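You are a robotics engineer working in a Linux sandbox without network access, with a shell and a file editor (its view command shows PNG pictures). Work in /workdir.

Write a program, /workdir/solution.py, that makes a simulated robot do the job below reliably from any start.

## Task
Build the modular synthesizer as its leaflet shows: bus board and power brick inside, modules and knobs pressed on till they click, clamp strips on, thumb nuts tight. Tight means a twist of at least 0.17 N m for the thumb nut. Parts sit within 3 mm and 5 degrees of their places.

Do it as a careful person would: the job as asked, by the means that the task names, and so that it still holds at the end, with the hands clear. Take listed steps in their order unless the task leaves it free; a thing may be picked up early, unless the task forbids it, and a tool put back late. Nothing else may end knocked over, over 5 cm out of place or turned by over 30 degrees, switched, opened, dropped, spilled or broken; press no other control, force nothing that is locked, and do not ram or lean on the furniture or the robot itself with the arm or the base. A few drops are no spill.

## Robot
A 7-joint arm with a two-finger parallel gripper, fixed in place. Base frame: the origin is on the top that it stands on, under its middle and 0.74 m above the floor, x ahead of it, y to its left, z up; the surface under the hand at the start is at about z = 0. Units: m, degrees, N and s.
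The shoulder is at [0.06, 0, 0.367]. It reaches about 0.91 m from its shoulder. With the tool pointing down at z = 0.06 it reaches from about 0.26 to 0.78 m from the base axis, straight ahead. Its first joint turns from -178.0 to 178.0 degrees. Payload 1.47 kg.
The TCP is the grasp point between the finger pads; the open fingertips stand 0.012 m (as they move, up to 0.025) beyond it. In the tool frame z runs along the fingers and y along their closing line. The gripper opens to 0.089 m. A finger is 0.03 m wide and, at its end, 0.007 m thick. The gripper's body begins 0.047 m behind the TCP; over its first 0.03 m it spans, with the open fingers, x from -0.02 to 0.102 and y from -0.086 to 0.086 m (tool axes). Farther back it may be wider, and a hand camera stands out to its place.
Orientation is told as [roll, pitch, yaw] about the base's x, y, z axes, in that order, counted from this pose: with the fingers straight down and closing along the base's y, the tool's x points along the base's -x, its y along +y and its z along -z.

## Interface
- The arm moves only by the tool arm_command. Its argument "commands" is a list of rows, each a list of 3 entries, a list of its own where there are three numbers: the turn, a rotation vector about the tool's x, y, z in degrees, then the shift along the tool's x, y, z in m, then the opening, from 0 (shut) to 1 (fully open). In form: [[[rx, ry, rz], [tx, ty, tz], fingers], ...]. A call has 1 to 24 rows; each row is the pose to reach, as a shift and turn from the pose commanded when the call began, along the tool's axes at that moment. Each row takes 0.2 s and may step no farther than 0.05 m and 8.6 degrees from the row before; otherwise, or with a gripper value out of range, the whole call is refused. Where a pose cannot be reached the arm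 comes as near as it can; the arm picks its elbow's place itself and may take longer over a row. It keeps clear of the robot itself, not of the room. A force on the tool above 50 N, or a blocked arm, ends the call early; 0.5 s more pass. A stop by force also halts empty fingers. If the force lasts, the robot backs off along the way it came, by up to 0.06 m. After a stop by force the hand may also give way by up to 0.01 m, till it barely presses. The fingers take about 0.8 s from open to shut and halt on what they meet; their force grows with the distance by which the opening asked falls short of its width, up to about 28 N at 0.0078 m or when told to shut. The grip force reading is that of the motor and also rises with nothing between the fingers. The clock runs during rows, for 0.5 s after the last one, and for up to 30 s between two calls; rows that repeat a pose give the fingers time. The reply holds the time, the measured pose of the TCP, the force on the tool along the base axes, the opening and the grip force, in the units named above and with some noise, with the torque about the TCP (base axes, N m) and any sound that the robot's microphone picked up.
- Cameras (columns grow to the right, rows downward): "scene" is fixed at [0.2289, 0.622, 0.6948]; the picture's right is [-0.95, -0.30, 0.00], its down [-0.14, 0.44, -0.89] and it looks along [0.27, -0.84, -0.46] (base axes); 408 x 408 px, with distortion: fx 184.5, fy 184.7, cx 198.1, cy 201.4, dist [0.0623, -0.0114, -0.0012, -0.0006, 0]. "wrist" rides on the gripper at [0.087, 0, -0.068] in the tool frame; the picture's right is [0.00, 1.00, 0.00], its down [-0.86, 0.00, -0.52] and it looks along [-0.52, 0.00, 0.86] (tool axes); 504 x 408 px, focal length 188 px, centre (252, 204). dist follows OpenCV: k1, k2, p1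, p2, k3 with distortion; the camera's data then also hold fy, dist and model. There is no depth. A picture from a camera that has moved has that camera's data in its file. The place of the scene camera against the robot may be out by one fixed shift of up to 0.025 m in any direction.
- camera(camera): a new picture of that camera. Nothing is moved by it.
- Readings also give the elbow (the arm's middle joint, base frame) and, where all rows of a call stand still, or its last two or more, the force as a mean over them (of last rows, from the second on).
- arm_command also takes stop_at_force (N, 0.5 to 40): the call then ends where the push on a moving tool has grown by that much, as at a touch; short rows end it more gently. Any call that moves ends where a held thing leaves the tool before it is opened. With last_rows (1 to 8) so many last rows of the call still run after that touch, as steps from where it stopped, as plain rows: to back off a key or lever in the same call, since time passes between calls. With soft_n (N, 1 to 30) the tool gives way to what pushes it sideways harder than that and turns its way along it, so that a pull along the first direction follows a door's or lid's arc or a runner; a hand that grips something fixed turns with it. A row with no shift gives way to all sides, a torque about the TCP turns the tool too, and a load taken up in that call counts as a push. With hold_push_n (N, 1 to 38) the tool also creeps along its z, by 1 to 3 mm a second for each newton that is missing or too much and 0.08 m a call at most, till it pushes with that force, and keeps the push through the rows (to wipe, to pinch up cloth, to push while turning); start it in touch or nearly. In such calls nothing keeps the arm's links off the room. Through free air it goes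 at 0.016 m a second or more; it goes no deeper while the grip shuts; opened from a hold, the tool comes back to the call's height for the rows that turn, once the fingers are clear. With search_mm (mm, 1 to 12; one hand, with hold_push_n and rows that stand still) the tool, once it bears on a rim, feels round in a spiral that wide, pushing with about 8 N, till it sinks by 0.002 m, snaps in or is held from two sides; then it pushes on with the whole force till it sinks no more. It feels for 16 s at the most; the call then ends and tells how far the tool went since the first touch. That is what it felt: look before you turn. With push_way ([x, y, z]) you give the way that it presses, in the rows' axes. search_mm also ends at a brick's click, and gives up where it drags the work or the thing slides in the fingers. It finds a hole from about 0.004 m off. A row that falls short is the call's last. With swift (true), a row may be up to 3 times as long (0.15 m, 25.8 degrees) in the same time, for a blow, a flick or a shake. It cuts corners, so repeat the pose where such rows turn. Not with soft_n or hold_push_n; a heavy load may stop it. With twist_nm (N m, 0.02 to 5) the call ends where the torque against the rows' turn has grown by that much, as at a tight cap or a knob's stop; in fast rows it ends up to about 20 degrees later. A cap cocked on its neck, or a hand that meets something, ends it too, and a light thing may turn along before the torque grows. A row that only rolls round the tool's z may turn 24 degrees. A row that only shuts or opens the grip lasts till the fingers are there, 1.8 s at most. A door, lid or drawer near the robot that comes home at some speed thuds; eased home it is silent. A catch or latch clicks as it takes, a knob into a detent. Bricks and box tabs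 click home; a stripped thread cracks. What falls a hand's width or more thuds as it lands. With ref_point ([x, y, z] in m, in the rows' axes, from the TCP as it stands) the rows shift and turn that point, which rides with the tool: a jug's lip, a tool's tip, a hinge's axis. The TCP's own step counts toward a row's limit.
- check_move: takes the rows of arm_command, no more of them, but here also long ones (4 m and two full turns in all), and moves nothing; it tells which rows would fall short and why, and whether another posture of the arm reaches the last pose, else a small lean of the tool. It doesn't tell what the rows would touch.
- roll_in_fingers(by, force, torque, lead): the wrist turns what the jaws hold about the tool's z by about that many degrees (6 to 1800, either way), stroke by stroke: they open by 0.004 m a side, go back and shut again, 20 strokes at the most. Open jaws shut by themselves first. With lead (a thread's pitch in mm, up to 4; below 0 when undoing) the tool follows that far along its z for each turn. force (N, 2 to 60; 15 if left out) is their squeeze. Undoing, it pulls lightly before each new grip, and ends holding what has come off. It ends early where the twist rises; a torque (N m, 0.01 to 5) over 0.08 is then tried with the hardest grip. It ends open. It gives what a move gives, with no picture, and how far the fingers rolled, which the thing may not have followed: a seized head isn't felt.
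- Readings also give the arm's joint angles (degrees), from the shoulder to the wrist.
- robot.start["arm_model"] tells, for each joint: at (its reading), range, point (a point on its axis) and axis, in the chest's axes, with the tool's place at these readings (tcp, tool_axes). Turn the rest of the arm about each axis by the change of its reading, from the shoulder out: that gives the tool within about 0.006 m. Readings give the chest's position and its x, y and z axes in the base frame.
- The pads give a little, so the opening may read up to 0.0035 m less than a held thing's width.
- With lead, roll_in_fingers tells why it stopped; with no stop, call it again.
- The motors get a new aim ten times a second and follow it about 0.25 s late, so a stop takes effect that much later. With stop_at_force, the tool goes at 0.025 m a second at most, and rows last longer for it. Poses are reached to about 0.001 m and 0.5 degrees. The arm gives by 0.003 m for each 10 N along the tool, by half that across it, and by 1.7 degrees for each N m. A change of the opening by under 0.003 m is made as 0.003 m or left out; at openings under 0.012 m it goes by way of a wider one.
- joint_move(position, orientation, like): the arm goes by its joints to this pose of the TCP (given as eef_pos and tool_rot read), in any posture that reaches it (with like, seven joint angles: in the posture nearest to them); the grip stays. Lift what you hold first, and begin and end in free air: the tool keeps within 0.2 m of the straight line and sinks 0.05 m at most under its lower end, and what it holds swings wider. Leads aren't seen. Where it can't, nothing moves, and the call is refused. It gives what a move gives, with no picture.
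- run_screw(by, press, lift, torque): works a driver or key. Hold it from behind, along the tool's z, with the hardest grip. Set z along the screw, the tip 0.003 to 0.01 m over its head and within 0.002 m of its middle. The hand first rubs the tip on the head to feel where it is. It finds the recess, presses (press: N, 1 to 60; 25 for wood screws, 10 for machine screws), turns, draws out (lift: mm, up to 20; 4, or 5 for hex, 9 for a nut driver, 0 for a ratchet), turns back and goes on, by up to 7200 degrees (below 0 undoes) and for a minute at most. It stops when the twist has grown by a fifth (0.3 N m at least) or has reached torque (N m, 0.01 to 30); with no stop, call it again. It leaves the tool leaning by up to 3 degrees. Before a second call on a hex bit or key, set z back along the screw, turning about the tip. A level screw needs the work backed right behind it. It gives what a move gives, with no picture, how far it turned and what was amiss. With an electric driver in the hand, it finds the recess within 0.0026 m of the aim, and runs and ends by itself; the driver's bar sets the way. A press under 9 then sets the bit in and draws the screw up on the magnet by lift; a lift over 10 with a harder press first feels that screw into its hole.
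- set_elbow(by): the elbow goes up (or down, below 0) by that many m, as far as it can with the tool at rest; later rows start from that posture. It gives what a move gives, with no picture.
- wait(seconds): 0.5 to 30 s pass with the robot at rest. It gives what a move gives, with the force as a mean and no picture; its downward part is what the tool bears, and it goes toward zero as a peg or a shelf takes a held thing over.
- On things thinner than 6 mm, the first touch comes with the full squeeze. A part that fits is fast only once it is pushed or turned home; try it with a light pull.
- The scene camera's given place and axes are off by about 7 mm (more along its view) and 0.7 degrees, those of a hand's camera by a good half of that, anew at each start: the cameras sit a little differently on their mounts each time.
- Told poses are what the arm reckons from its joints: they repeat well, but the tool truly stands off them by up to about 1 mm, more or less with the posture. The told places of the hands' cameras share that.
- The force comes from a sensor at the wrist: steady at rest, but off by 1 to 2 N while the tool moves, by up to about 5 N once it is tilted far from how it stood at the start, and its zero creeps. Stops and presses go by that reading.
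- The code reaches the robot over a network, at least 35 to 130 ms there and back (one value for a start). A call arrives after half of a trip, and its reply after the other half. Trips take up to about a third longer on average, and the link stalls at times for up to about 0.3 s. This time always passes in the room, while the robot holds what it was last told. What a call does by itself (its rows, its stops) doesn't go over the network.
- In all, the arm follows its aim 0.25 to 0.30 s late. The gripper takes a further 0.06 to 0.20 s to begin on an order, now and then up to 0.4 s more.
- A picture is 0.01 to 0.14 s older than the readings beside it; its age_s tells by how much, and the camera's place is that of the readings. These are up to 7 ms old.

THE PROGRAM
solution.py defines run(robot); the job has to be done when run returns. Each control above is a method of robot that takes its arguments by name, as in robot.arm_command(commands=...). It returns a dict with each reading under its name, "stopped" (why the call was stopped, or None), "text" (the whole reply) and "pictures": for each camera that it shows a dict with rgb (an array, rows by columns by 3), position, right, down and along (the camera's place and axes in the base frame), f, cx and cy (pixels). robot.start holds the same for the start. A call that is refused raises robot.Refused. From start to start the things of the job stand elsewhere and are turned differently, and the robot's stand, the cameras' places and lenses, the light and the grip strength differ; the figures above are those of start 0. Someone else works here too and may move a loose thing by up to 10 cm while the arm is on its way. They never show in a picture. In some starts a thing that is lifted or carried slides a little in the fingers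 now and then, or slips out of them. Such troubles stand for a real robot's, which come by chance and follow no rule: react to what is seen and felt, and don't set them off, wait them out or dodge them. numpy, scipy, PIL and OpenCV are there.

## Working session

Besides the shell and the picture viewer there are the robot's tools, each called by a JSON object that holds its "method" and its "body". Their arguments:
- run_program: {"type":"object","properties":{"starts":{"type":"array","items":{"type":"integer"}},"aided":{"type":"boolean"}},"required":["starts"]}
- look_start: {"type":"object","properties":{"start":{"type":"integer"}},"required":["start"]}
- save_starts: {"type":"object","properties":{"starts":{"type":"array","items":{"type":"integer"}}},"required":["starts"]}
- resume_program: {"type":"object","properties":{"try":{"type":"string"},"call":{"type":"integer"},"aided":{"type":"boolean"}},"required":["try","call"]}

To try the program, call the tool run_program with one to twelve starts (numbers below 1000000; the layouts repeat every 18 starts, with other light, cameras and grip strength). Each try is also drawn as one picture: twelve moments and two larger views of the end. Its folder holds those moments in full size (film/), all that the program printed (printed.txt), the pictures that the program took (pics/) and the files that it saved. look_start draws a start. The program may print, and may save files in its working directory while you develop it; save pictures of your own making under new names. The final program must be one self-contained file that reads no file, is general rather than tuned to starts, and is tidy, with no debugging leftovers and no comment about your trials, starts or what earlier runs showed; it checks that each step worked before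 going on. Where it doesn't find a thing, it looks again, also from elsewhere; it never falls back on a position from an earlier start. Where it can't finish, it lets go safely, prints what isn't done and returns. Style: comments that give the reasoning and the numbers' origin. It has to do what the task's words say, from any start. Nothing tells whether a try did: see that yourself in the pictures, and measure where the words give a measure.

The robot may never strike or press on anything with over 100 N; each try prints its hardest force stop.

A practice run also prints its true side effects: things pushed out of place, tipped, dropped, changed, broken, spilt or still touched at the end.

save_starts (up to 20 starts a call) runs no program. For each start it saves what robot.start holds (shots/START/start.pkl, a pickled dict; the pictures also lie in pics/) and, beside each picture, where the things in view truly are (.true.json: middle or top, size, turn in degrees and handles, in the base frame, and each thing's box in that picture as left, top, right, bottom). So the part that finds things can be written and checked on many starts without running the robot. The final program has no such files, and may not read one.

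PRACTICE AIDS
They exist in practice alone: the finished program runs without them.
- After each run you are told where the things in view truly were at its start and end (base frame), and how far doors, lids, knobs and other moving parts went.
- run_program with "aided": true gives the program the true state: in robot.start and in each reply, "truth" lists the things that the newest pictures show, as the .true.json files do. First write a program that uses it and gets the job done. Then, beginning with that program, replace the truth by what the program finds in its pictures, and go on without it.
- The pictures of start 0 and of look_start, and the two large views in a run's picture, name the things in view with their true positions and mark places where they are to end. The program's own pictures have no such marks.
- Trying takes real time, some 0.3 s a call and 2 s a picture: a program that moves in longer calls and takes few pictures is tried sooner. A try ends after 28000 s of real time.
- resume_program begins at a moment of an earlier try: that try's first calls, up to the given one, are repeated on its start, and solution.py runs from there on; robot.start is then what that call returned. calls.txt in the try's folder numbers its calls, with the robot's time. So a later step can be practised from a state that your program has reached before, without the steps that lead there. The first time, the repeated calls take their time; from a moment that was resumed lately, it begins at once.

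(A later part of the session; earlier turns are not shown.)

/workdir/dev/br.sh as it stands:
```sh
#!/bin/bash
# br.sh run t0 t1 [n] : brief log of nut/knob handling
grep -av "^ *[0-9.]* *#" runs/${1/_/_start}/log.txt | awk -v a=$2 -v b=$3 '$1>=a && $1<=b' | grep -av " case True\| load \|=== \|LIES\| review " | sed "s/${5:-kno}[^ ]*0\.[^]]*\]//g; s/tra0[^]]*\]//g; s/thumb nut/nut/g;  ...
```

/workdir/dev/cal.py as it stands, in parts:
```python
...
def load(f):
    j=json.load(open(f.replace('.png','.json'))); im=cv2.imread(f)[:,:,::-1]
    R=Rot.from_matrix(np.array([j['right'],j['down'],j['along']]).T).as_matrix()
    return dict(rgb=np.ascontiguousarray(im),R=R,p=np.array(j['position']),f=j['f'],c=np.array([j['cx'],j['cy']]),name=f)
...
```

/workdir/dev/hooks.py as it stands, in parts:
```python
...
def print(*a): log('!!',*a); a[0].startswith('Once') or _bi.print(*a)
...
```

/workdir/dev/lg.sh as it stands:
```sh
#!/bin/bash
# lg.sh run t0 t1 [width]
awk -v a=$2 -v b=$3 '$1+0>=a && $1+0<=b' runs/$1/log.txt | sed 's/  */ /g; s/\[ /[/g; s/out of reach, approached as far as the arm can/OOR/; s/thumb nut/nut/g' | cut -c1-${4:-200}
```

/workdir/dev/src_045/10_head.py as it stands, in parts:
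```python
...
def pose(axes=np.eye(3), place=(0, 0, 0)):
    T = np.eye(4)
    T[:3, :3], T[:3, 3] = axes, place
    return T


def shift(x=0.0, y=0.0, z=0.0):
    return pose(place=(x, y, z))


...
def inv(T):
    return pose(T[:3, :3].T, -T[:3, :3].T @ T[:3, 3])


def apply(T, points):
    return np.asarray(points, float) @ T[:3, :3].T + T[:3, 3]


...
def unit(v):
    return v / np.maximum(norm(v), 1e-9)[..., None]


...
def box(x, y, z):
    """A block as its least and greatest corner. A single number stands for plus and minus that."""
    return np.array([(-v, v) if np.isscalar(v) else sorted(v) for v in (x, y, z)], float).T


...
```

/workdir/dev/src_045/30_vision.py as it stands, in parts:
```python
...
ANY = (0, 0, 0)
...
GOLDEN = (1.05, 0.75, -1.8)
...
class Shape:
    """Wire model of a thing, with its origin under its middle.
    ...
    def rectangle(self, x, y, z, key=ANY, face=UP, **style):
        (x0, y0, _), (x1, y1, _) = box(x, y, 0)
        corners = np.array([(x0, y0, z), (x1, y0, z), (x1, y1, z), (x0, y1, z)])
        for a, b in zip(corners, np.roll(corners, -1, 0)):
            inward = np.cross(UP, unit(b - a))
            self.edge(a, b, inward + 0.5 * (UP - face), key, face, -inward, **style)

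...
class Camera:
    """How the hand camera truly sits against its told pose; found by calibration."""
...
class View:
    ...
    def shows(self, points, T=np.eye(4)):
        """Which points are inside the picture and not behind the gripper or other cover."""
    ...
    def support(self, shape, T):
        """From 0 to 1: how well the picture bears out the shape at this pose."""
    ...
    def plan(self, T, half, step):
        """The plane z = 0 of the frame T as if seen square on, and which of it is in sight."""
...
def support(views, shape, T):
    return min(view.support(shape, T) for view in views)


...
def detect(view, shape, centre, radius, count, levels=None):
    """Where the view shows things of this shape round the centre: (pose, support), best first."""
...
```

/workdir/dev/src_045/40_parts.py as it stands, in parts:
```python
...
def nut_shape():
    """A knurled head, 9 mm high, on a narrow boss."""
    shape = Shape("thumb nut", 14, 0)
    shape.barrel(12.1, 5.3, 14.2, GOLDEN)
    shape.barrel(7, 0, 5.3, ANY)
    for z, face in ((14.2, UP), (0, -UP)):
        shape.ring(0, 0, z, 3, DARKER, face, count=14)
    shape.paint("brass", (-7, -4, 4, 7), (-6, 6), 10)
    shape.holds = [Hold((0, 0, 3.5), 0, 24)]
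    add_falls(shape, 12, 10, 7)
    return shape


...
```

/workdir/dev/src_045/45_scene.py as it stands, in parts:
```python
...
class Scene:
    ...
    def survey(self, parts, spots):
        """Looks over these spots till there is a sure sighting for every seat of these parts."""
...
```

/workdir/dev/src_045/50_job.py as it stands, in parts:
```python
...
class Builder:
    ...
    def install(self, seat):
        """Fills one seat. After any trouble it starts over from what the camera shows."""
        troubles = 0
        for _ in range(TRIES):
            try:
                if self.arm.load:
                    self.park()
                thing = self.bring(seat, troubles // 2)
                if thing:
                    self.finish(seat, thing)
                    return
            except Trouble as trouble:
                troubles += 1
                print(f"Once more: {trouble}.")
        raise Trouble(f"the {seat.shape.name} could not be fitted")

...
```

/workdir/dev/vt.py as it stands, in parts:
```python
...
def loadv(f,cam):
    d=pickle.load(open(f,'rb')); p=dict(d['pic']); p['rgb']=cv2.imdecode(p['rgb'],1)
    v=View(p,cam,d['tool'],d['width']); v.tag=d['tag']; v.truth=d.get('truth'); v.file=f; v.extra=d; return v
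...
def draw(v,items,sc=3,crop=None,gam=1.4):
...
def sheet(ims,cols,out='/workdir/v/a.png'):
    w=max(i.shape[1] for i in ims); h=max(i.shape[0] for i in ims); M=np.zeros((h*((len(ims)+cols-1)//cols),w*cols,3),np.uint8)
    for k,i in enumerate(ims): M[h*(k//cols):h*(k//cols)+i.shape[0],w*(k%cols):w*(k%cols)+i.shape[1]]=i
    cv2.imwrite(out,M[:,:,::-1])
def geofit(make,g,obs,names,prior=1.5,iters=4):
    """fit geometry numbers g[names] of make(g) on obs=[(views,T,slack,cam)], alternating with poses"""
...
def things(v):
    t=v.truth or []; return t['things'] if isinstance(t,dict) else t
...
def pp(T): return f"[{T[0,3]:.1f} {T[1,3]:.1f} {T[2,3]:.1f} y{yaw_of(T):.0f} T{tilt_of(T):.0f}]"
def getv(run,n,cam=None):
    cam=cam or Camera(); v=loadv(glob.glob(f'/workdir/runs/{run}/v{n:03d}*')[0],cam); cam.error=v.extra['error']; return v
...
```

```bash
cd /workdir; for s in 146 157 147 151 154; do echo "## $s"; grep -a 'DROP kno\|LIES' runs/045_start$s/log.txt | awk '$1>1000' | sed 's/  */ /g; s/ y-\?[0-9.]*//; s/\.[0-9]//g; s/!! //' | grep -av 'tilt 0 \[[-0-9]* [-0-9]* \(60\|59\|12\|13\)\]' | cut -c1-70 | paste -sd' '; done; dev/br.sh 045_146 1430 2040 60 thu
```

```text
## 146
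1233 DROP kno 7 of 20 [99 -36 115] 1386 DROP kno 6 of 10 [40 33 117]
## 157
1318 DROP kno 17 of 24 [53 -68 117]
## 147
1537 DROP kno 6 of 14 [54 -38 118 T8] 1620 DROP kno 13 of 18 [-23 22 116] 1750 DROP kno/side/ 12 of 23 [232 -144 117 T33]
## 151
1441 DROP kno 3 of 24 [318 -114 119 T8] 1675 DROP kno 4 of 11 [114 -86 117]
## 154
1163 DROP kno 1 of 24 [337 -96 115]
1432 !! RECOVERED knob 67
1436 confirm kno/side/ True 112 [0.92, 0.63] [155 -7 0]
1436 !! there is no way to take the knob.
1448 confirm kno/side/ True 132 [0.72, 0.83] [155 -8 0]
1448 !! there is no way to take the knob.
1456 confirm kno/side/ True 133 [0.78, 0.59] [156 -8 0]
1456 !! there is no way to take the knob.
1464 confirm kno/side/ True 134 [0.76, 0.75] [155 -8 0]
1464 !! there is no way to take the knob.
1519 survey kno/side/0.70[-1 -313 1] kno/side/0.62[-67 -234 1] kno0.64[157 -9 2] kno/side/0.63[369 105 1] kno0.63[105 52 55 T17] kno0.59[-164 -55 0] k
1526 confirm kno False 139 [0.63, 0.25] [105 52 55 T17]
1526 note kno0.48[183 86 2]
1535 confirm kno/side/ False 139 [0.64, 0.12] [27 36 51]
1535 note kno0.57[151 -63 51] kno/head/0.81[139 59 56 T19]
1545 confirm kno/head/ False 145 [0.81, 0] [139 59 56 T19]
1545 note kno0.56[264 149 54 T16]
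1556 confirm kno/side/ True 141 [0.45, 0.54] [-134 81 -0]
1556 take kno/side/ [20 -0 31 T45] open 26 tool [459 -287 31 T45]
1568 confirm kno/side/ False 147 [0.6, 0.36] [-134 81 -0]
1568 !! the knob is not where it was.
1576 confirm kno False 139 [0.59, 0.08] [-164 -55 0]
1576 note kno/side/0.80[-25 -42 54] kno/side/0.77[-87 28 52]
1587 confirm kno/side/ False 149 [0.8, 0.11] [-25 -42 54]
1587 note kno0.60[69 13 51] kno0.49[-11 14 52] kno0.46[-162 40 0] kno/side/0.73[33 18 52]
1597 confirm kno False 150 [0.6, 0.23] [69 13 51]
1597 note kno0.69[163 114 6 T22] kno/side/0.70[32 113 0] kno/side/0.68[104 -43 54] kno/side/0.67[13 115 1] kno/side/0.66[51 119 1] kno/side/0.62[47 -4
1608 confirm kno/side/ False 150 [0.73, 0.33] [33 18 52]
1608 note kno0.59[138 -59 55 T20] kno0.47[71 -21 51] kno/side/0.63[34 26 54] kno/side/0.63[-10 109 0]
1618 confirm kno False 152 [0.47, 0.29] [71 -21 51]
1618 note
1628 confirm kno False 151 [0.69, 0.06] [163 114 6 T22]
1628 note kno/side/0.61[259 225 4]
1639 confirm kno/side/ False 149 [0.77, 0] [-87 28 52]
1639 note kno/side/0.68[-11 -2 53] kno/side/0.65[-12 -33 53] kno/side/0.63[-114 104 1]
1650 confirm kno False 152 [0.59, 0.22] [138 -59 55 T20]
1650 note kno0.55[90 15 51] kno/side/0.61[162 25 1] kno/head/0.63[163 -36 1]
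1660 confirm kno False 156 [0.55, 0.18] [90 15 51]
1660 note kno0.49[102 46 50] kno/side/0.60[194 120 4]
1671 confirm kno False 157 [0.49, 0.17] [102 46 50]
1671 note kno/side/0.70[53 95 4]
1681 confirm kno/side/ False 158 [0.7, 0.15] [53 95 4]
1681 note kno/side/0.63[97 59 53] kno/side/0.63[117 54 56]
1695 confirm kno/side/ False 159 [0.63, 0] [117 54 56]
1695 note kno0.54[177 85 2]
1708 confirm kno False 146 [0.56, 0.15] [264 149 54 T16]
1708 note
1718 confirm kno/side/ False 151 [0.7, 0.24] [32 113 0]
1718 note kno0.56[153 49 52]
1732 confirm kno/side/ False 137 [0.7, 0.13] [-1 -313 1]
1732 note kno0.50[139 -321 3 T26] kno0.46[101 -329 2] kno0.45[14 -239 1] kno0.45[146 -347 1] kno/side/0.60[52 -346 2]
1743 confirm kno/side/ False 140 [0.7, 0] [-161 79 1]
1743 note kno0.55[-89 68 51] kno/side/0.73[-91 33 53] kno/side/0.70[-138 80 0] kno/side/0.65[-228 93 -2]
1743 !! no knob is to be found.
1753 confirm kno False 164 [0.55, 0.21] [-89 68 51]
1753 note kno/side/0.69[-76 92 2] kno/side/0.65[-14 0 52] kno/side/0.65[-111 147 2] kno/side/0.60[-14 -28 50]
1768 confirm kno/side/ False 165 [0.69, 0.21] [-76 92 2]
1768 note kno0.56[-222 100 1] kno0.47[-171 78 1] kno/side/0.65[-115 80 1]
1781 confirm kno False 166 [0.56, 0.34] [-222 100 1]
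1781 note kno0.47[-280 239 2] kno/side/0.76[-130 83 0] kno/side/0.61[-276 105 1]
1792 confirm kno/side/ True 167 [0.35, 0.49] [-132 83 -0]
```

```bash
cd /workdir; for a in "157 1355" "147 1800" "151 1760" "154 1160"; do set -- $a; echo "## $1"; grep -av "^ *[0-9.]* *#" runs/045_start$1/log.txt | awk -v a=$2 '$1>=a' | grep -a 'confirm.*True\|!!\|take \|=== ins' | grep -av LIES | sed "s/thumb nut/nut/g; s/Once more: //; s/tool on part//; s/ moved.*//; s/ y-\?[0-9.]*//g; s/\.[0-9]\([] ]\)/\1/g; s/  */ /g; s/ real.*//; s/ tool \[.*//" | cut -c1-100 | head -36; done
```

```text
## 157
1357 !! RECOVERED knob 73
1357 === install knob [ 0. 33. 52.]
1361 confirm kno True 131 [0.86, 0.97] [199 -71 4 T0]
1361 take kno [0 -0 29] open 30
1367 confirm kno True 136 [0.97, 0.85] [200 -71 4 T0]
1394 === install knob [41. 33. 52.]
1403 confirm kno True 9 [0.79, 0.97] [299 -82 4]
1403 take kno [0 -0 29] open 30
1408 confirm kno True 140 [0.93, 0.87] [299 -82 4]
1438 === install knob [81. 33. 52.]
1442 confirm kno/side/ True 131 [0.3, 0.76] [62 -172 0]
1442 take kno/side/ [10 -0 31 T30] open 30
1457 confirm kno/side/ True 144 [0.19, 0] [68 -166 0]
1457 !! the knob is not where it was.
1461 confirm kno/side/ True 145 [0.27, 0.72] [62 -174 0]
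1461 take kno/side/ [10 -0 31 T30] open 30
1475 confirm kno/side/ True 146 [0.25, 0.31] [67 -165 0]
1475 !! the knob is not where it was.
1480 confirm kno/side/ True 147 [0.31, 0.72] [62 -174 0]
1480 take kno/side/ [16 -0 32 T30] open 30
1494 confirm kno/side/ True 148 [0.24, 0.34] [68 -165 0]
1494 !! the knob is not where it was.
1499 confirm kno/side/ True 149 [0.25, 0] [62 -174 0]
1499 take kno/side/ [16 -0 32 T30] open 30
1513 confirm kno/side/ True 150 [0.25, 0.36] [68 -165 0]
1513 !! the knob is not where it was.
1518 confirm kno/side/ True 151 [0.26, 0.73] [62 -174 0]
1518 take kno/side/ [12 -0 32 T30] open 30
1531 confirm kno/side/ True 152 [0.25, 0.32] [68 -165 0]
1537 !! the fingers did not get hold of the knob.
1552 confirm kno/side/ True 154 [0.0, 0.92] [58 -179 0]
1552 take kno/side/ [12 -0 32 T30] open 30
1571 confirm kno/side/ True 155 [0.16, 0.38] [68 -165 0]
1577 !! the fingers did not get hold of the knob.
1897 !! no knob is to be found.
2045 !! FAILED knob time
## 147
1807 !! RECOVERED knob 84
1807 === install knob [41. 33. 52.]
1836 confirm kno/head/ True 188 [0.59, 0] [87 -26 49]
1836 take kno/head/ [9 -0 30 T50] open 30
1850 confirm kno/head/ True 195 [0.7, 0.85] [88 -25 49]
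1888 confirm kno/side/ True 197 [0.74, 0.89] [302 -161 -0]
1888 take kno/side/ [15 -0 30 T50] open 30
1907 confirm kno/side/ True 198 [0.68, 0.83] [302 -161 -0]
1907 !! the knob is not where it was.
1914 confirm kno/side/ True 188 [0.52, 0.92] [371 -39 3]
1914 take kno/side/ [-1 0 37 T10] open 30
1927 confirm kno/side/ True 200 [0.63, 0.81] [371 -38 3]
1934 !! the fingers did not get hold of the knob.
1942 confirm kno/side/ True 199 [0.75, 0.81] [301 -161 -0]
1942 take kno/side/ [21 -0 31 T50] open 30
1962 confirm kno/side/ True 203 [0.62, 0.84] [300 -160 -0]
1993 confirm kno True 205 [0.93, 0.97] [299 -161 -0]
1993 take kno [-1 0 31 T10] open 30
2000 confirm kno True 206 [0.44, 0.98] [300 -160 -0]
2032 === install knob [81. 33. 52.]
2057 confirm kno/side/ True 210 [0.36, 0.62] [50 81 -0]
2057 take kno/side/ [21 -0 31 T50] open 30
2069 !! the knob is not where it was.
2250 confirm kno/side/ True 229 [0.81, 0.87] [377 -39 4]
2250 take kno/side/ [-1 0 37 T10] open 30
2261 confirm kno/side/ True 230 [0.55, 0.83] [378 -38 4]
2271 !! the fingers did not get hold of the knob.
2285 confirm kno/side/ True 232 [0.85, 0.86] [375 -39 4]
2285 take kno/side/ [-9 0 37 T10] open 30
2296 confirm kno/side/ True 233 [0.78, 0.81] [375 -39 4]
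2305 !! the fingers did not get hold of the knob.
2314 confirm kno/side/ True 235 [0.87, 0.79] [375 -41 4]
2314 take kno/side/ [-9 0 37 T10] open 30
2325 confirm kno/side/ True 236 [0.75, 0.82] [375 -41 4]
2333 !! the fingers did not get hold of the knob.
2405 confirm kno/side/ True 246 [0.69, 0.58] [32 80 50]
## 151
1761 !! RECOVERED knob 109
1761 === install knob [ 0. 33. 52.]
1766 confirm kno True 213 [0.74, 0.91] [206 -85 3]
1766 take kno [0 -0 29] open 30
1778 confirm kno True 222 [0.37, 0.74] [207 -85 3]
1803 === install knob [41. 33. 52.]
1807 confirm kno True 192 [0.64, 0.53] [369 -111 2]
1807 take kno [0 -0 35] open 30
1829 confirm kno True 226 [0.36, 0] [369 -109 2]
1858 confirm kno True 228 [0.79, 0.91] [357 -85 3]
1858 take kno [0 -0 29] open 30
1865 confirm kno True 229 [0.7, 0.73] [357 -84 3]
1889 === install knob [81. 33. 52.]
1892 confirm kno/side/ True 213 [0.65, 0.69] [156 -121 -0]
1892 take kno/side/ [12 -0 39 T30] open 30
1904 confirm kno/side/ True 233 [0.61, 0.87] [157 -121 -0]
1913 !! the fingers did not get hold of the knob.
1932 confirm kno/side/ True 235 [0.6, 0.77] [157 -120 -0]
1932 take kno/side/ [12 -0 39 T30] open 30
1946 confirm kno/side/ True 236 [0.53, 0.92] [156 -120 -0]
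1954 !! the fingers did not get hold of the knob.
1970 confirm kno/side/ True 238 [0.72, 0.75] [156 -120 -0]
1970 take kno/side/ [11 -0 39 T25] open 30
1983 confirm kno/side/ True 239 [0.72, 0.87] [156 -120 -0]
1992 !! the fingers did not get hold of the knob.
2105 confirm kno/side/ True 249 [0.51, 0.69] [159 -119 -0]
2105 take kno/side/ [11 -0 39 T25] open 30
2116 confirm kno/side/ True 253 [0.61, 0.83] [159 -120 -0]
2125 !! the fingers did not get hold of the knob.
2312 confirm kno/side/ True 266 [0.6, 0.68] [158 -119 -0]
2312 take kno/side/ [12 -0 39 T30] open 26
2323 confirm kno/side/ True 281 [0.55, 0.86] [159 -120 -0]
2332 !! the fingers did not get hold of the knob.
2495 !! FAILED knob time
## 154
1163 !! DROP kno 1 of 24 [337 -96 115]
1166 !! the knob slipped out of the fingers.
1174 confirm kno True 101 [0.91, 0.98] [178 -66 2 T0]
1174 take kno [-3 0 33 T25] open 30
1191 confirm kno True 113 [0.44, 0] [179 -66 2 T0]
1230 confirm kno True 115 [0.16, 0.62] [106 -153 -1 T0]
1230 take kno [0 -0 29] open 30
1252 confirm kno True 116 [0.58, 0.71] [105 -153 -1 T0]
1281 confirm kno True 118 [0.14, 0.61] [104 -159 -1 T0]
1281 take kno [0 -0 29] open 30
1303 confirm kno True 119 [0.6, 0.73] [104 -159 -1 T0]
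1331 confirm kno True 121 [0.13, 0.64] [103 -158 -1 T0]
1331 take kno [0 -0 29] open 30
1353 confirm kno True 122 [0.61, 0.74] [103 -159 -1 T0]
1382 confirm kno True 124 [0.12, 0.62] [104 -159 -1 T0]
1382 take kno [0 -0 29] open 30
1406 confirm kno True 125 [0.56, 0.76] [104 -159 -1 T0]
1437 confirm kno True 112 [0.89, 0.97] [255 -73 2 T0]
1437 take kno [0 -0 29] open 30
1461 confirm kno True 128 [0.28, 0.81] [257 -73 2 T0]
1491 confirm kno True 130 [0.12, 0.81] [-94 -118 -0 T0]
1491 take kno [0 -0 29] open 30
1507 confirm kno True 131 [0.23, 0.64] [-98 -116 -0 T0]
1536 confirm kno True 133 [0.12, 0.81] [-94 -121 -0 T0]
1536 take kno [0 -0 29] open 30
1553 confirm kno True 134 [0.18, 0.59] [-98 -118 -0 T0]
1582 confirm kno True 136 [0.15, 0.83] [-94 -122 -0 T0]
1582 take kno [0 -0 29] open 30
1598 confirm kno True 137 [0.2, 0.62] [-97 -119 -0 T0]
1627 confirm kno True 112 [0.87, 0.97] [223 -61 2 T0]
1627 take kno [0 -0 29] open 30
1657 confirm kno True 140 [0.6, 0.82] [224 -60 2 T0]
1698 confirm kno True 142 [0.92, 0.81] [195 -29 2 T0]
1698 take kno [0 -0 29] open 30
1720 !! FAILED knob time
1720 === install knob [ 0. -33. 52.]
```

```bash
cd /workdir; cat dev/d5.py; python3 dev/d5.py 045_146 155 -7 10 131 135 2>&1 | tail -3
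```

```text
# d5.py run x y z n0 n1 [max]: crops round a case-frame place in the nearest views of that range
exec(open('/workdir/dev/vt.py').read())
run=sys.argv[1].replace('_','_start'); q=np.array(sys.argv[2:5],float); ims=[]; L=[]
for n in range(int(sys.argv[5]),int(sys.argv[6])+1):
    v=getv(run,n); p=apply(v.extra['case'],q); d=norm(p-v.pose[:3,3])
    if v.shows(p[None])[0] and not blocked(apply(inv(v.extra['case']),v.pose[:3,3]),q[None]+3*UP,CASE.blocks)[0]: L.append((d,n,v,p))
for d,n,v,p in sorted(sorted(L,key=lambda x:x[0])[:int(sys.argv[7]) if len(sys.argv)>7 else 10],key=lambda x:x[1]):
    u=v.project(p); im=cv2.resize((255*(v.image/255)**(1/1.4)).astype(np.uint8),None,fx=d/55,fy=d/55,interpolation=cv2.INTER_CUBIC)
    im=cv2.getRectSubPix(im,(260,260),tuple(map(float,u*d/55))); cv2.putText(im,f'{n} {v.tag} {d:.0f}',(2,14),0,0.5,(255,0,0)); ims.append(im)
sheet(ims,5)
```

```bash
cd /workdir; python3 dev/d5.py 045_146 155 -7 10 131 135 5; cp v/a.png v/r1.png; python3 dev/d5.py 045_157 62 -174 10 144 155 5; cp v/a.png v/r2.png; python3 dev/d5.py 045_147 375 -39 14 199 236 5; cp v/a.png v/r3.png; python3 dev/d5.py 045_151 156 -120 10 232 281 5; cp v/a.png v/r4.png;  python3 dev/d5.py 045_154 104 -159 10 115 126 5; cp v/a.png v/r5.png; python3 -c "
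import cv2,numpy as np
ims=[cv2.imread(f'/workdir/v/r{k}.png') for k in range(1,6)]
cv2.imwrite('/workdir/v/a.png',np.vstack(ims))"; for a in "157 1440 1580" "147 1900 1935" "151 1889 1915" "154 1160 1260"; do set -- $a; echo "## $1"; dev/lg.sh 045_start$1 $2 $3 170 | grep -a ' v[0-9]* \|LIES' | grep -ao 'encoder knob tilt[^]]*\]\|LIES.*' | sort | uniq -c | sort -rn | head -4; done
```

```text
## 157
## 147
## 151
      2 encoder knob tilt 90 [157.8 -121.2 9.9 y1.0]
## 154
```

View /workdir/v/a.png

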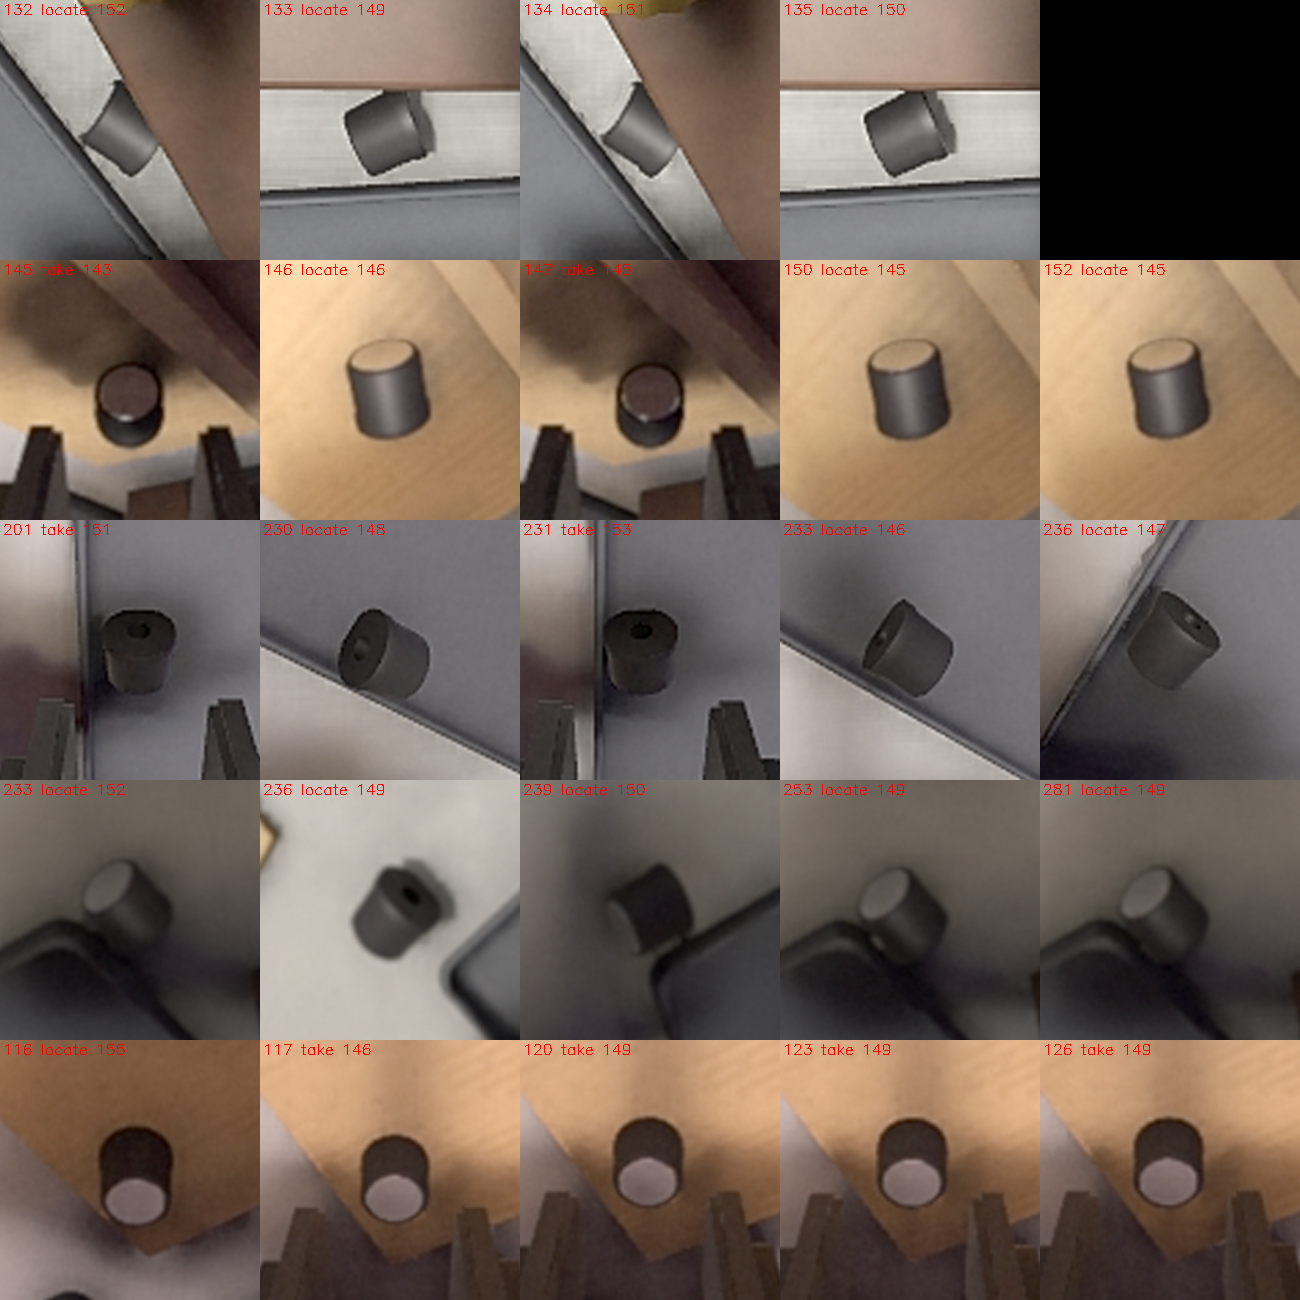

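```bash
cd /workdir; dev/lg.sh 045_start154 1120 1285 200 | grep -av ' load \|LIES' | sed 's/ F \[[^]]*\]//; s/ \[ *-\?[0-9]* -\?[0-9]* -\?[0-9]* [0-9]* -\?[0-9]* -\?[0-9]* -\?[0-9]*\]//; s/encoder //g' | cut -c1-190 | head -70
```

```text
1148.2 #474 arm_24 [346.9 -88.7 110.5 y-6.7] w 30.0 
1149.1 #475 arm_1 [344.5 -89.1 110.5 y-0.2] w 30.0 
1150.2 #476 arm_2 [344.4 -89.0 160.8 y-0.0] w 30.0 
1151.7 #477 join0 [344.4 -89.2 160.7 y-0.1 T0.3] w 30.0 
1154.4 #478 arm_2 [344.4 -88.4 110.4 y-0.1 T0.3] w 30.0 
1157.1 #479 arm_8 [344.1 -89.2 63.7 y-0.0] w 30.0 
1157.1 #480 v111 take
1157.1 confirm kno True 110 [0.59, 0.91] [343.5 -89.2 1.9 y0.0 T0.4] moved [1. 0.]
1160.4 #481 arm_10 [343.5 -90.0 31.4 y-0.1] w 30.0 
1161.8 #482 arm_2 [343.5 -89.8 31.5 y-0.1 T0.3] w 19.6 
1163.3 #483 arm_3 [337.3 -96.1 115.4 y-6.5] w 33.6 
1163.3 !! DROP kno 1 of 24 [337.3 -96.1 115.4 y-6.5]
1165.0 #484 arm_2 [337.3 -96.0 115.3 y-6.5] w 0.0 
1166.4 #485 arm_4 [337.3 -96.0 115.4 y-6.5] w 0.0 
1166.4 !! Once more: the knob slipped out of the fingers.
1168.3 #486 arm_5 [313.5 -70.8 183.4 y-29.6 T0.6] w 0.0 
1168.3 #487 v112 locate
1168.3 confirm kno False [0.11] [343.5 -89.7 1.9 y-6.5 T0.4] moved [0. 0.]
1168.3 note kno0.87[255.3 -73.7 0.6 y-91.7 T0.4] kno0.87[222.3 -61.1 0.6 y-91.7 T0.4] kno0.86[293.6 -87.5 0.9 y-91.7 T0.4] kno0.58[323.6 -79.9 -0.1 y-91.7 T0.4]
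1174.9 #488 arm_17 [200.4 -40.0 107.5 y-126.3 T15.1] w 0.0 
1174.9 #489 v113 locate
1174.9 confirm kno True 101 [0.91, 0.98] [178.0 -66.2 2.5 y-91.7 T0.4] moved [0.9 0. ]
1174.9 take kno tool on part [-3.8 0.0 33.5 y-0.0 T25.0] open 30 tool [289.3 -154.7 37.5 y-103.3 T25.0]
1189.0 #490 arm_19 [195.7 -71.2 115.0 y165.2 T25.3] w 30.0 
1191.9 #491 arm_9 [194.4 -70.8 65.2 y165.3 T25.3] w 30.0 
1191.9 #492 v114 take
1191.9 confirm kno True 113 [0.44, 0.9] [179.2 -66.3 2.5 y165.0 T0.4] moved [1.2 0. ]
1197.3 #493 arm_9 [182.6 -67.8 36.1 y165.3 T25.2] w 30.0 
1198.8 #494 arm_2 [182.6 -67.8 36.2 y165.3 T25.2] w 19.2 
1204.6 #495 arm_24 [119.9 -91.1 120.5 y-91.6 T17.6] w 19.2 
1209.3 #496 arm_20 [98.0 -158.7 120.1 y0.1 T24.7] w 19.2 
1214.4 #497 arm_22 [98.2 -158.0 37.8 y0.1 T24.7] w 19.2 stopped in row 19: TOUCH
1214.4 lowered True off [-0.32 0.37 5.3 ]
1215.6 #498 arm_2 [98.3 -158.0 37.8 y0.1 T24.7] w 25.2 
1216.7 #499 arm_2 [84.6 -158.5 66.9 y0.1 T24.7] w 25.2 
1222.5 #500 arm_24 [124.0 -133.2 185.4 y-127.4] w 25.2 
1223.5 #501 arm_2 [124.2 -133.2 185.1 y-127.3] w 25.2 
1223.5 #502 v115 locate
1223.5 confirm kno False [0.45] [101.5 -157.8 4.1 y0.3 T0.4] moved [0. 0.]
1223.5 note kno0.99[103.9 -157.3 0.6 y-91.7 T0.4] kno/side/0.60[171.3 -114.8 1.5 y26.6 T0.4] kno/side/0.60[171.7 -56.0 0.2 y7.2 T0.4]
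1230.8 #503 arm_8 [111.5 -150.6 111.5 y-127.6 T30.3] w 25.2 
1230.8 #504 v116 locate
1230.8 confirm kno True 115 [0.16, 0.62] [106.4 -153.6 -1.7 y-91.7 T0.4] moved [5.1 0. ]
1230.8 take kno tool on part [0.0 -0.0 29.5 y-0.0] open 30 tool [378.0 -227.3 29.5 y-28.3]
1249.9 #505 arm_7 [106.7 -153.1 110.9 y-120.1 T0.7] w 30.4 
1252.8 #506 arm_9 [106.5 -154.0 60.2 y-120.1 T0.7] w 30.4 
1252.8 #507 v117 take
1252.8 confirm kno True 116 [0.58, 0.71] [105.9 -153.5 -1.7 y-120.0 T0.4] moved [0.6 0. ]
1258.0 #508 arm_9 [105.2 -153.2 29.2 y-120.1 T0.4] w 30.4 stopped in row 9: TOUCH
1258.9 #509 arm_1 [105.4 -153.4 31.3 y-120.1 T0.4] w 30.4 
1260.3 #510 arm_2 [105.4 -153.3 31.2 y-120.1 T0.4] w 19.2 
1263.2 #511 arm_10 [101.4 -158.5 118.9 y-89.8 T0.5] w 19.2 
1269.0 #512 arm_23 [101.4 -158.2 31.3 y-89.7 T0.4] w 19.2 stopped in row 22: TOUCH
1269.0 lowered True off [-0.03 0.13 -0.4 ]
1270.2 #513 arm_2 [101.5 -158.2 31.3 y-89.7 T0.4] w 25.2 
1271.3 #514 arm_2 [101.4 -158.4 63.7 y-89.7 T0.4] w 25.2 
1273.9 #515 arm_9 [123.7 -132.2 179.7 y-127.0 T0.5] w 25.2 
1273.9 #516 v118 locate
1273.9 confirm kno False [0.19] [101.2 -158.1 -1.6 y-89.7 T0.4] moved [0. 0.]
1273.9 note kno0.99[102.6 -163.3 0.5 y-91.7 T0.4] kno/head/0.61[52.8 -43.2 51.6 y-91.7 T0.4]
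1281.7 #517 arm_8 [110.2 -156.9 111.2 y-127.1 T30.2] w 25.2 
1281.7 #518 v119 locate
1281.7 confirm kno True 118 [0.14, 0.61] [104.9 -159.3 -1.7 y-91.7 T0.4] moved [5.2 0. ]
1281.7 take kno tool on part [0.0 -0.0 29.5 y-0.0] open 30 tool [383.7 -228.6 29.5 y-28.3]
```

```bash
cd /workdir; dev/lg.sh 045_start157 1316 1345 260 | sed 's/ F \[[^]]*\]//; s/encoder //g' | cut -c1-240 | head -20; dev/lg.sh 045_start157 1438 1580 220 | grep -av ' load \|LIES' | sed 's/ F \[[^]]*\]//; s/ \[ *-\?[0-9]* -\?[0-9]* -\?[0-9]* [0-9]* -\?[0-9]* -\?[0-9]* -\?[0-9]*\]//; s/encoder //g' | cut -c1-190 | tail -24; python3 - <<'E'
import json
for t in json.load(open('/workdir/shots/13/pics/000_scene.true.json'))['things']: print(t['name'],t.get('centre'),t.get('size'),t.get('yaw')) if t['name'].split()[-1] not in('knob','nut','module') else 0
E
```

```text
1318.0 #516 arm_19 [53.1 -68.9 117.3 y-103.6] w 32.4 [-1 16 -9 137 6 27 -46] heard: thud
1318.0 !! DROP kno 17 of 24 [53.1 -68.9 117.3 y-103.6]
1319.7 #517 arm_2 [53.2 -68.9 117.3 y-103.6] w 0.0 [-1 16 -9 137 5 27 -46] 
1321.2 #518 arm_4 [53.2 -68.9 117.3 y-103.6] w 0.0 [-1 16 -9 137 5 27 -46] 
1321.2 !! Once more: the knob slipped out of the fingers.
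1323.5 #519 arm_8 [123.1 -55.0 185.4 y-140.6 T0.4] w 0.0 [6 -5 -12 149 -2 36 1] 
1323.5 #520 v131 locate
1323.5 confirm kno False [0.05] [103.3 -72.5 -0.4 y-103.6] moved [0. 0.]
1323.5 note kno0.87[252.8 -78.0 1.8 y-135.0] kno0.87[202.5 -72.0 2.1 y-135.0] kno/side/0.86[61.9 -178.8 0.4 y-126.6]
1330.1 #521 arm_5 [275.8 -37.0 111.4 y-121.2] w 0.0 [15 -10 -2 173 -2 16 1] 
1331.5 #522 arm_3 [276.0 -37.2 100.1 y-121.3] w 0.0 [16 -6 -2 173 -1 13 1] 
1331.5 #523 v132 locate
1331.5 confirm kno True 131 [0.86, 0.98] [250.9 -77.9 3.8 y-135.0] moved [2.7 0. ]
1331.5 take kno tool on part [0.0 -0.0 29.5 y-0.0] open 30 tool [351.1 69.5 33.5 y15.0]
1333.1 #524 arm_3 [250.9 -78.8 111.7 y-120.0 T0.3] w 29.9 [16 -1 -2 163 -1 18 -1] 
1335.8 #525 arm_8 [251.1 -78.2 65.2 y-120.1] w 29.9 [15 11 -1 162 1 7 -2] 
1335.8 #526 v133 take
1335.8 confirm kno True 132 [0.97, 0.89] [251.0 -77.6 3.8 y-120.0] moved [0.2 0. ]
1339.1 #527 arm_10 [250.5 -77.8 33.0 y-120.1] w 29.9 [14 20 0 160 1 -1 -2] 
1340.6 #528 arm_2 [250.6 -77.8 33.0 y-120.1] w 19.6 [14 20 0 160 1 -1 -2] 
1537.8 #613 arm_1 [41.1 -204.1 73.8 y-125.3 T30.1] w 29.9 
1537.8 !! Once more: the fingers did not get hold of the knob.
1540.9 #614 arm_7 [47.3 -186.1 180.6 y-134.2 T15.3] w 29.9 
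1540.9 #615 v154 locate
1540.9 confirm kno/side/ False [0.84] [62.2 -174.7 0.2 y-125.3] moved [0. 0.]
1540.9 note kno/side/0.88[62.0 -174.3 1.2 y-125.3]
1550.3 #616 arm_16 [115.7 -184.0 123.0 y122.6 T30.0] w 29.9 
1552.6 #617 arm_7 [116.0 -184.8 88.3 y122.8 T30.0] w 29.9 
1552.6 #618 v155 locate
1552.6 confirm kno/side/ True 154 [0.0, 0.92] [58.6 -179.7 0.2 y-125.7] moved [6.5 0.3]
1552.6 take kno/side/ tool on part [12.7 -0.0 32.6 y-0.0 T30.0] open 30 tool [571.0 9.1 32.6 y9.4 T30.0]
1567.4 #619 arm_24 [42.1 -207.2 117.3 y-131.0 T27.4] w 29.9 
1568.3 #620 arm_1 [40.7 -203.7 117.3 y-125.6 T30.1] w 29.9 
1571.4 #621 arm_10 [41.5 -203.0 60.6 y-125.7 T30.1] w 29.9 
1571.4 #622 v156 take
1571.4 confirm kno/side/ True 155 [0.16, 0.38] [68.4 -165.3 0.2 y-125.6] moved [17.5 0.1]
1575.2 #623 arm_10 [46.6 -196.2 46.4 y-125.7 T30.1] w 29.9 stopped in row 6: TOUCH
1576.3 #624 arm_2 [46.4 -196.2 46.4 y-125.7 T30.1] w 29.9 
1577.3 #625 arm_1 [37.0 -208.9 73.9 y-125.7 T30.1] w 29.9 
1577.3 !! Once more: the fingers did not get hold of the knob.
1579.5 #626 arm_7 [44.3 -191.8 180.0 y-134.0 T15.3] w 29.9 
1579.5 #627 v157 locate
1579.5 confirm kno/side/ False [0.0] [58.6 -179.7 0.2 y-125.7] moved [0. 0.]
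1579.5 note kno/side/0.89[62.3 -173.9 1.1 y-125.6]
synthesizer case [0.474, -0.163, 0.034] [0.28, 0.145, 0.068] 135.0
bus board [0.678, 0.009, 0.015] [0.185, 0.04, 0.013] -47.0
power brick [0.737, -0.225, 0.013] [0.05, 0.036, 0.018] 62.0
clamp strip [0.6, -0.049, 0.022] [0.268, 0.016, 0.008] 133.0
clamp strip [0.566, -0.081, 0.022] [0.268, 0.016, 0.008] 133.0
```

```bash
cd /workdir; f() { dev/lg.sh 045_start$1 $2 $3 220 | grep -av ' load \|LIES' | sed 's/ F \[[^]]*\]//; s/ \[ *-\?[0-9]* -\?[0-9]* -\?[0-9]* [0-9]* -\?[0-9]* -\?[0-9]* -\?[0-9]*\]//; s/encoder //g' | cut -c1-150; }; f 147 1926 1935; f 147 2260 2272; f 151 1903 1914; f 151 1945 1955; cat > /tmp/t3.py <<'E'
exec(open('/workdir/dev/vt.py').read())
for n in (111,114,117,140,143,160):
    v=getv('045_start154',n); x=v.extra; print(n,len(x['built']),[(a[:3],np.round((inv(x['case'])@T)[:3,3]).astype(int).tolist()) for a,T in x['loose']])
    print('    truth',[(np.round(apply(inv(x['case']),np.array(t['centre'])*1000)).astype(int).tolist(),t.get('tilt')) for t in things(v) if 'knob' in t['name']])
E
python3 /tmp/t3.py; dev/br.sh 045_154 990 1120 30 thu
```

```text
1927.0 #758 arm_8 [372.3 -45.6 71.8 y-86.5 T9.9] w 30.0 
1927.0 #759 v201 take
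1927.0 confirm kno/side/ True 200 [0.63, 0.81] [371.7 -38.1 3.5 y98.3] moved [0.9 4.7]
1931.2 #760 arm_9 [372.0 -39.3 40.6 y-81.9 T9.9] w 30.0 
1932.7 #761 arm_2 [371.9 -39.8 41.2 y-81.9 T9.9] w 16.8 
1933.9 #762 arm_2 [371.9 -39.8 41.1 y-81.9 T9.9] w 29.6 
1934.8 #763 arm_1 [372.8 -44.4 72.7 y-81.9 T9.8] w 29.6 
1934.8 !! Once more: the fingers did not get hold of the knob.
2261.5 #853 arm_8 [378.4 -46.1 73.5 y-85.7 T10.0] w 30.0 
2261.5 #854 v231 take
2261.5 confirm kno/side/ True 230 [0.55, 0.83] [378.7 -38.5 4.7 y91.2] moved [1.4 3.3]
2267.6 #855 arm_10 [378.5 -40.4 42.3 y-88.7 T10.0] w 30.0 
2269.2 #856 arm_2 [378.5 -41.3 44.3 y-88.7 T9.9] w 15.2 
2271.1 #857 arm_2 [378.5 -41.0 44.3 y-88.7 T10.1] w 29.6 
2271.9 #858 arm_1 [378.7 -45.3 74.2 y-88.7 T9.8] w 30.0 
2271.9 !! Once more: the fingers did not get hold of the knob.
1904.1 #783 arm_9 [156.5 -150.3 66.8 y-89.3 T30.5] w 30.0 
1904.1 #784 v234 take nut tilt 90 [-15.3 -4.3 61.7 y75.0] knob tilt 90 [157.8 -121.2 9.9 y1.0]
1904.1 confirm kno/side/ True 233 [0.61, 0.87] [157.1 -121.5 -0.1 y-89.4] moved [0.6 0. ]
1910.3 #785 arm_10 [157.5 -134.1 38.5 y-89.2 T30.0] w 30.0 
1911.8 #786 arm_2 [157.6 -134.2 38.5 y-89.5 T29.9] w 17.0 
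1913.0 #787 arm_2 [157.5 -134.4 38.6 y-89.5 T29.9] w 29.6 
1913.9 #788 arm_1 [158.2 -150.4 66.7 y-89.2 T30.1] w 29.6 
1913.9 !! Once more: the fingers did not get hold of the knob.
1946.1 #797 arm_9 [157.4 -148.8 66.2 y-90.9 T30.0] w 29.6 
1946.1 #798 v237 take nut tilt 90 [-15.3 -4.3 61.7 y75.0] knob tilt 90 [156.8 -121.2 9.9 y-0.0]
1946.1 confirm kno/side/ True 236 [0.53, 0.92] [156.8 -120.4 -0.1 y-89.9] moved [0.9 0.9]
1950.5 #799 arm_10 [156.3 -133.1 38.9 y-89.9 T30.0] w 29.6 
1951.9 #800 arm_2 [156.3 -133.0 38.8 y-89.9 T30.0] w 16.6 
1953.4 #801 arm_2 [156.3 -132.9 38.7 y-89.9 T30.0] w 30.3 
1954.2 #802 arm_1 [156.8 -148.8 67.0 y-89.9 T30.0] w 30.3 
1954.2 !! Once more: the fingers did not get hold of the knob.
111 15 [('thu', [-3, 35, 55]), ('kno', [344, -88, 2]), ('kno', [257, -75, 1]), ('kno', [224, -62, 1]), ('kno', [178, -66, 2]), ('kno', [295, -88, 0])]
    truth [([223, -62, 11], 0), ([256, -74, 11], 0)]
114 15 [('thu', [-3, 35, 55]), ('kno', [178, -66, 3]), ('kno', [255, -74, 1]), ('kno', [222, -61, 1]), ('kno', [294, -87, 1]), ('kno', [324, -80, 0])]
    truth [([223, -62, 11], 0), ([256, -74, 11], 0)]
117 15 [('thu', [-3, 35, 55]), ('kno', [255, -74, 1]), ('kno', [222, -61, 1]), ('kno', [294, -87, 1]), ('kno', [324, -80, 0]), ('kno', [106, -154, -2]), ('kno', [171, -115, 2]), ('kno', [172, -56, 0])]
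    truth [([223, -62, 11], 0), ([256, -74, 11], 0)]
140 15 [('thu', [-3, 35, 55]), ('kno', [222, -61, 1]), ('kno', [294, -87, 1]), ('kno', [324, -80, 0]), ('kno', [171, -115, 2]), ('kno', [172, -56, 0]), ('kno', [53, -43, 52]), ('kno', [102, -164, 1]), ('kno', [-41, -77, 50]), ('kno', [-61, -36, 52]), ('kno', [-83, 21, 50]), ('kno', [-98, -125, 2]), ('kno', [-131, -78, 52]), ('kno', [24, -39, 52]), ('kno', [-113, -78, 50])]
    truth [([223, -62, 11], 0), ([-99, -126, 14], 0)]
143 15 [('thu', [-3, 35, 55]), ('kno', [102, -164, 1]), ('kno', [-98, -125, 2]), ('kno', [196, -30, 2]), ('kno', [296, -89, 0]), ('kno', [323, -82, 1])]
    truth [([195, -29, 12], 0), ([-99, -126, 14], 0)]
160 17 [('thu', [-3, 34, 54]), ('kno', [323, -84, 3]), ('kno', [-98, -126, 3]), ('kno', [101, -164, 2]), ('kno', [197, -31, 3])]
    truth [([194, -31, 13], 0), ([0, -33, 60], 0)]
 994 !! DROP kno 8 of 24 [163 -70 117 T7]
 997 !! the knob slipped out of the fingers.
 999 confirm kno False [0.12] [207 -49 1 T0]
 999 note kno0.97[295 -34 -0 T0] kno0.96[194 -30 0 T0] kno0.93[344 -92 -1 T0] kno0.93[255 -76 0 T0] kno0.92[222 -63 0 T0] kno0.91[176 -67 1 T0] kno0.9
1014 confirm kno True 101 [0.96, 0.95] [295 -34 1 T0]
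1014 take kno [1 -0 31 T10] open 30 tool [252 -41 35 T10]
1027 confirm kno True 102 [0.7, 0.77] [294 -33 1 T0]
1045 lowered True off [ 0.28 -0.35 -0.29]
1047 sits knob True 0 [-0 -0 -0]
1057 lowered True off [ 0.13 0.01 -0.73]
1064 !! RECOVERED knob 90
1069 confirm kno True 101 [0.93, 0.98] [194 -31 2]
1069 take kno [2 -0 32 T18] open 30 tool [254 -140 36 T18]
1074 confirm kno True 106 [0.86, 0.74] [194 -30 2]
1086 lowered True off [ 0.76 -0.34 8.78]
1095 sits knob True 0.81 [0 0 0]
1102 lowered True off [ 0.31 -0.84 -0.07]
1119 confirm kno True 101 [0.75, 0.98] [344 -88 1 T0]
1119 take kno [0 -0 29] open 30 tool [305 8 33]
```

```bash
cd /workdir; cat > /tmp/t4.py <<'E'
exec(open('/workdir/dev/vt.py').read())
ims=[]
for run in ['045_start157','045_start154','045_start146','042_start162','042_start165','042_start166']:
    fs=sorted(glob.glob(f'/workdir/runs/{run}/v0*survey.pkl'))
    v=getv(run,int(fs[1].split('/v')[-1][:3]))
    im,seen,_=v.plan(v.extra['case']@shift(0,-215,6),(210,150),1.0)
    im=(255*(im/255)**(1/1.3)).astype(np.uint8)[::-1].copy()
    for x in range(-200,201,50): cv2.line(im,(210+x,0),(210+x,6),(255,0,0))
    for y in range(-100,-351,-50): cv2.line(im,(0,150-(y+215)),(6,150-(y+215)),(255,0,0))
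    ims.append(im)
sheet(ims,3)
E
python3 /tmp/t4.py
```

```text
(no output)
```

View /workdir/v/a.png

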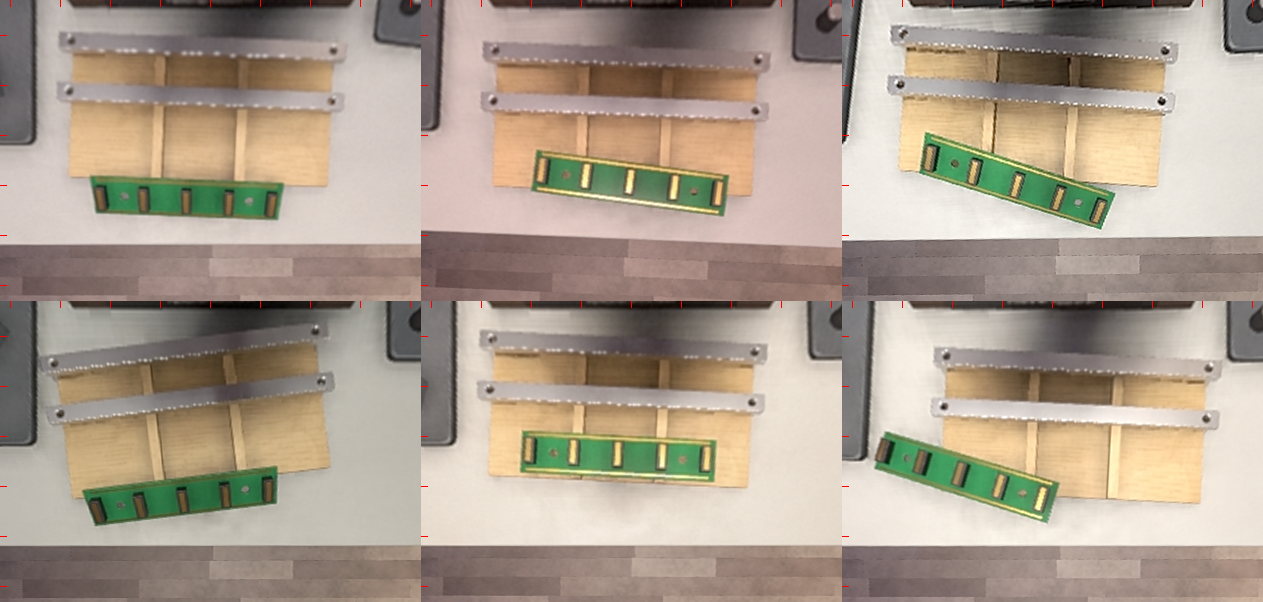

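```bash
cd /workdir; cat > /tmp/t5.py <<'E'
exec(open('/workdir/dev/vt.py').read())
def make(g):
    s=Shape('rest',g['h'],180); s.levels=(0.0,)
    s.rectangle(g['x'],g['y'],g['h'],GOLDEN,spacing=6); s.blocks.append(box(g['x'],g['y'],(0,g['h'])))
    for side in(-1,1):
        s.rectangle((side*g['a'],side*g['b']),g['c'],g['r'],ANY,spacing=8); s.blocks.append(box((side*g['a'],side*g['b']),g['c'],(g['h'],g['r'])))
    return s
g=dict(x=129,y=72,h=6,a=36,b=45,c=70,r=18)
obs=[]; ims=[]
for run in ['045_start146','045_start157','045_start151','045_start147','045_start154','045_start153']:
    cam=Camera(); vs=[]
    for f in sorted(glob.glob(f'/workdir/runs/{run}/v*.pkl'))[60:]:
        v=loadv(f,cam); cam.error=v.extra['error']
        if len(v.extra['built'])<9 or v.extra['load']: continue
        c=v.extra['case']@shift(0,-185,6); P=np.array([(x,y,0) for x in(-130,130) for y in(-70,70)],float)
        if v.shows(P,c).all() and unit(v.pose[:3,3]-c[:3,3])[2]>0.7: vs.append(v)
    if not vs: continue
    vs=vs[::max(1,len(vs)//4)][:4]
    d=detect(vs[0],make(g),apply(vs[0].extra['case'],(0,-200,0)),110,2); print(run,len(vs),[(pp(inv(vs[0].extra['case'])@T),round(s,2)) for T,s in d])
    if d: obs.append((vs,d[0][0],(5,5,0.3,0.1,0.1,2),None))
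g=geofit(make,g,obs,list(g),3); print(g)
for vs,T,_,_ in obs[:4]: ims.append(draw(vs[0],[(make(g),T)],2,(620,420))); print([round(v.support(make(g),T),2) for v in vs])
sheet(ims,2)
E
python3 /tmp/t5.py
```

```text
045_start146 1 [('[-19.9 -175.8 -2.8 y-3 T5]', np.float64(0.75))]
045_start157 4 [('[-9.1 -176.5 -3.1 y-2 T5]', np.float64(0.71))]
045_start151 4 [('[-17.3 -198.5 -3.2 y-2 T6]', np.float64(0.63))]
045_start147 4 [('[-12.6 -178.4 -1.4 y-3 T5]', np.float64(0.76))]
045_start154 4 [('[-6.5 -186.7 -4.5 y-1 T5]', np.float64(0.72))]
045_start153 3 [('[0.5 -187.3 2.1 y6 T0]', np.float64(0.6))]
{'x': 130.49, 'y': 71.24, 'h': 5.35, 'a': 35.67, 'b': 44.66, 'c': 70.6, 'r': 17.44}
[np.float64(0.82)]
[np.float64(0.75), np.float64(0.77), np.float64(0.55), np.float64(0.72)]
[np.float64(0.66), np.float64(0.54), np.float64(0.36), np.float64(0.16)]
[np.float64(0.82), np.float64(0.82), np.float64(0.65), np.float64(0.2)]
```

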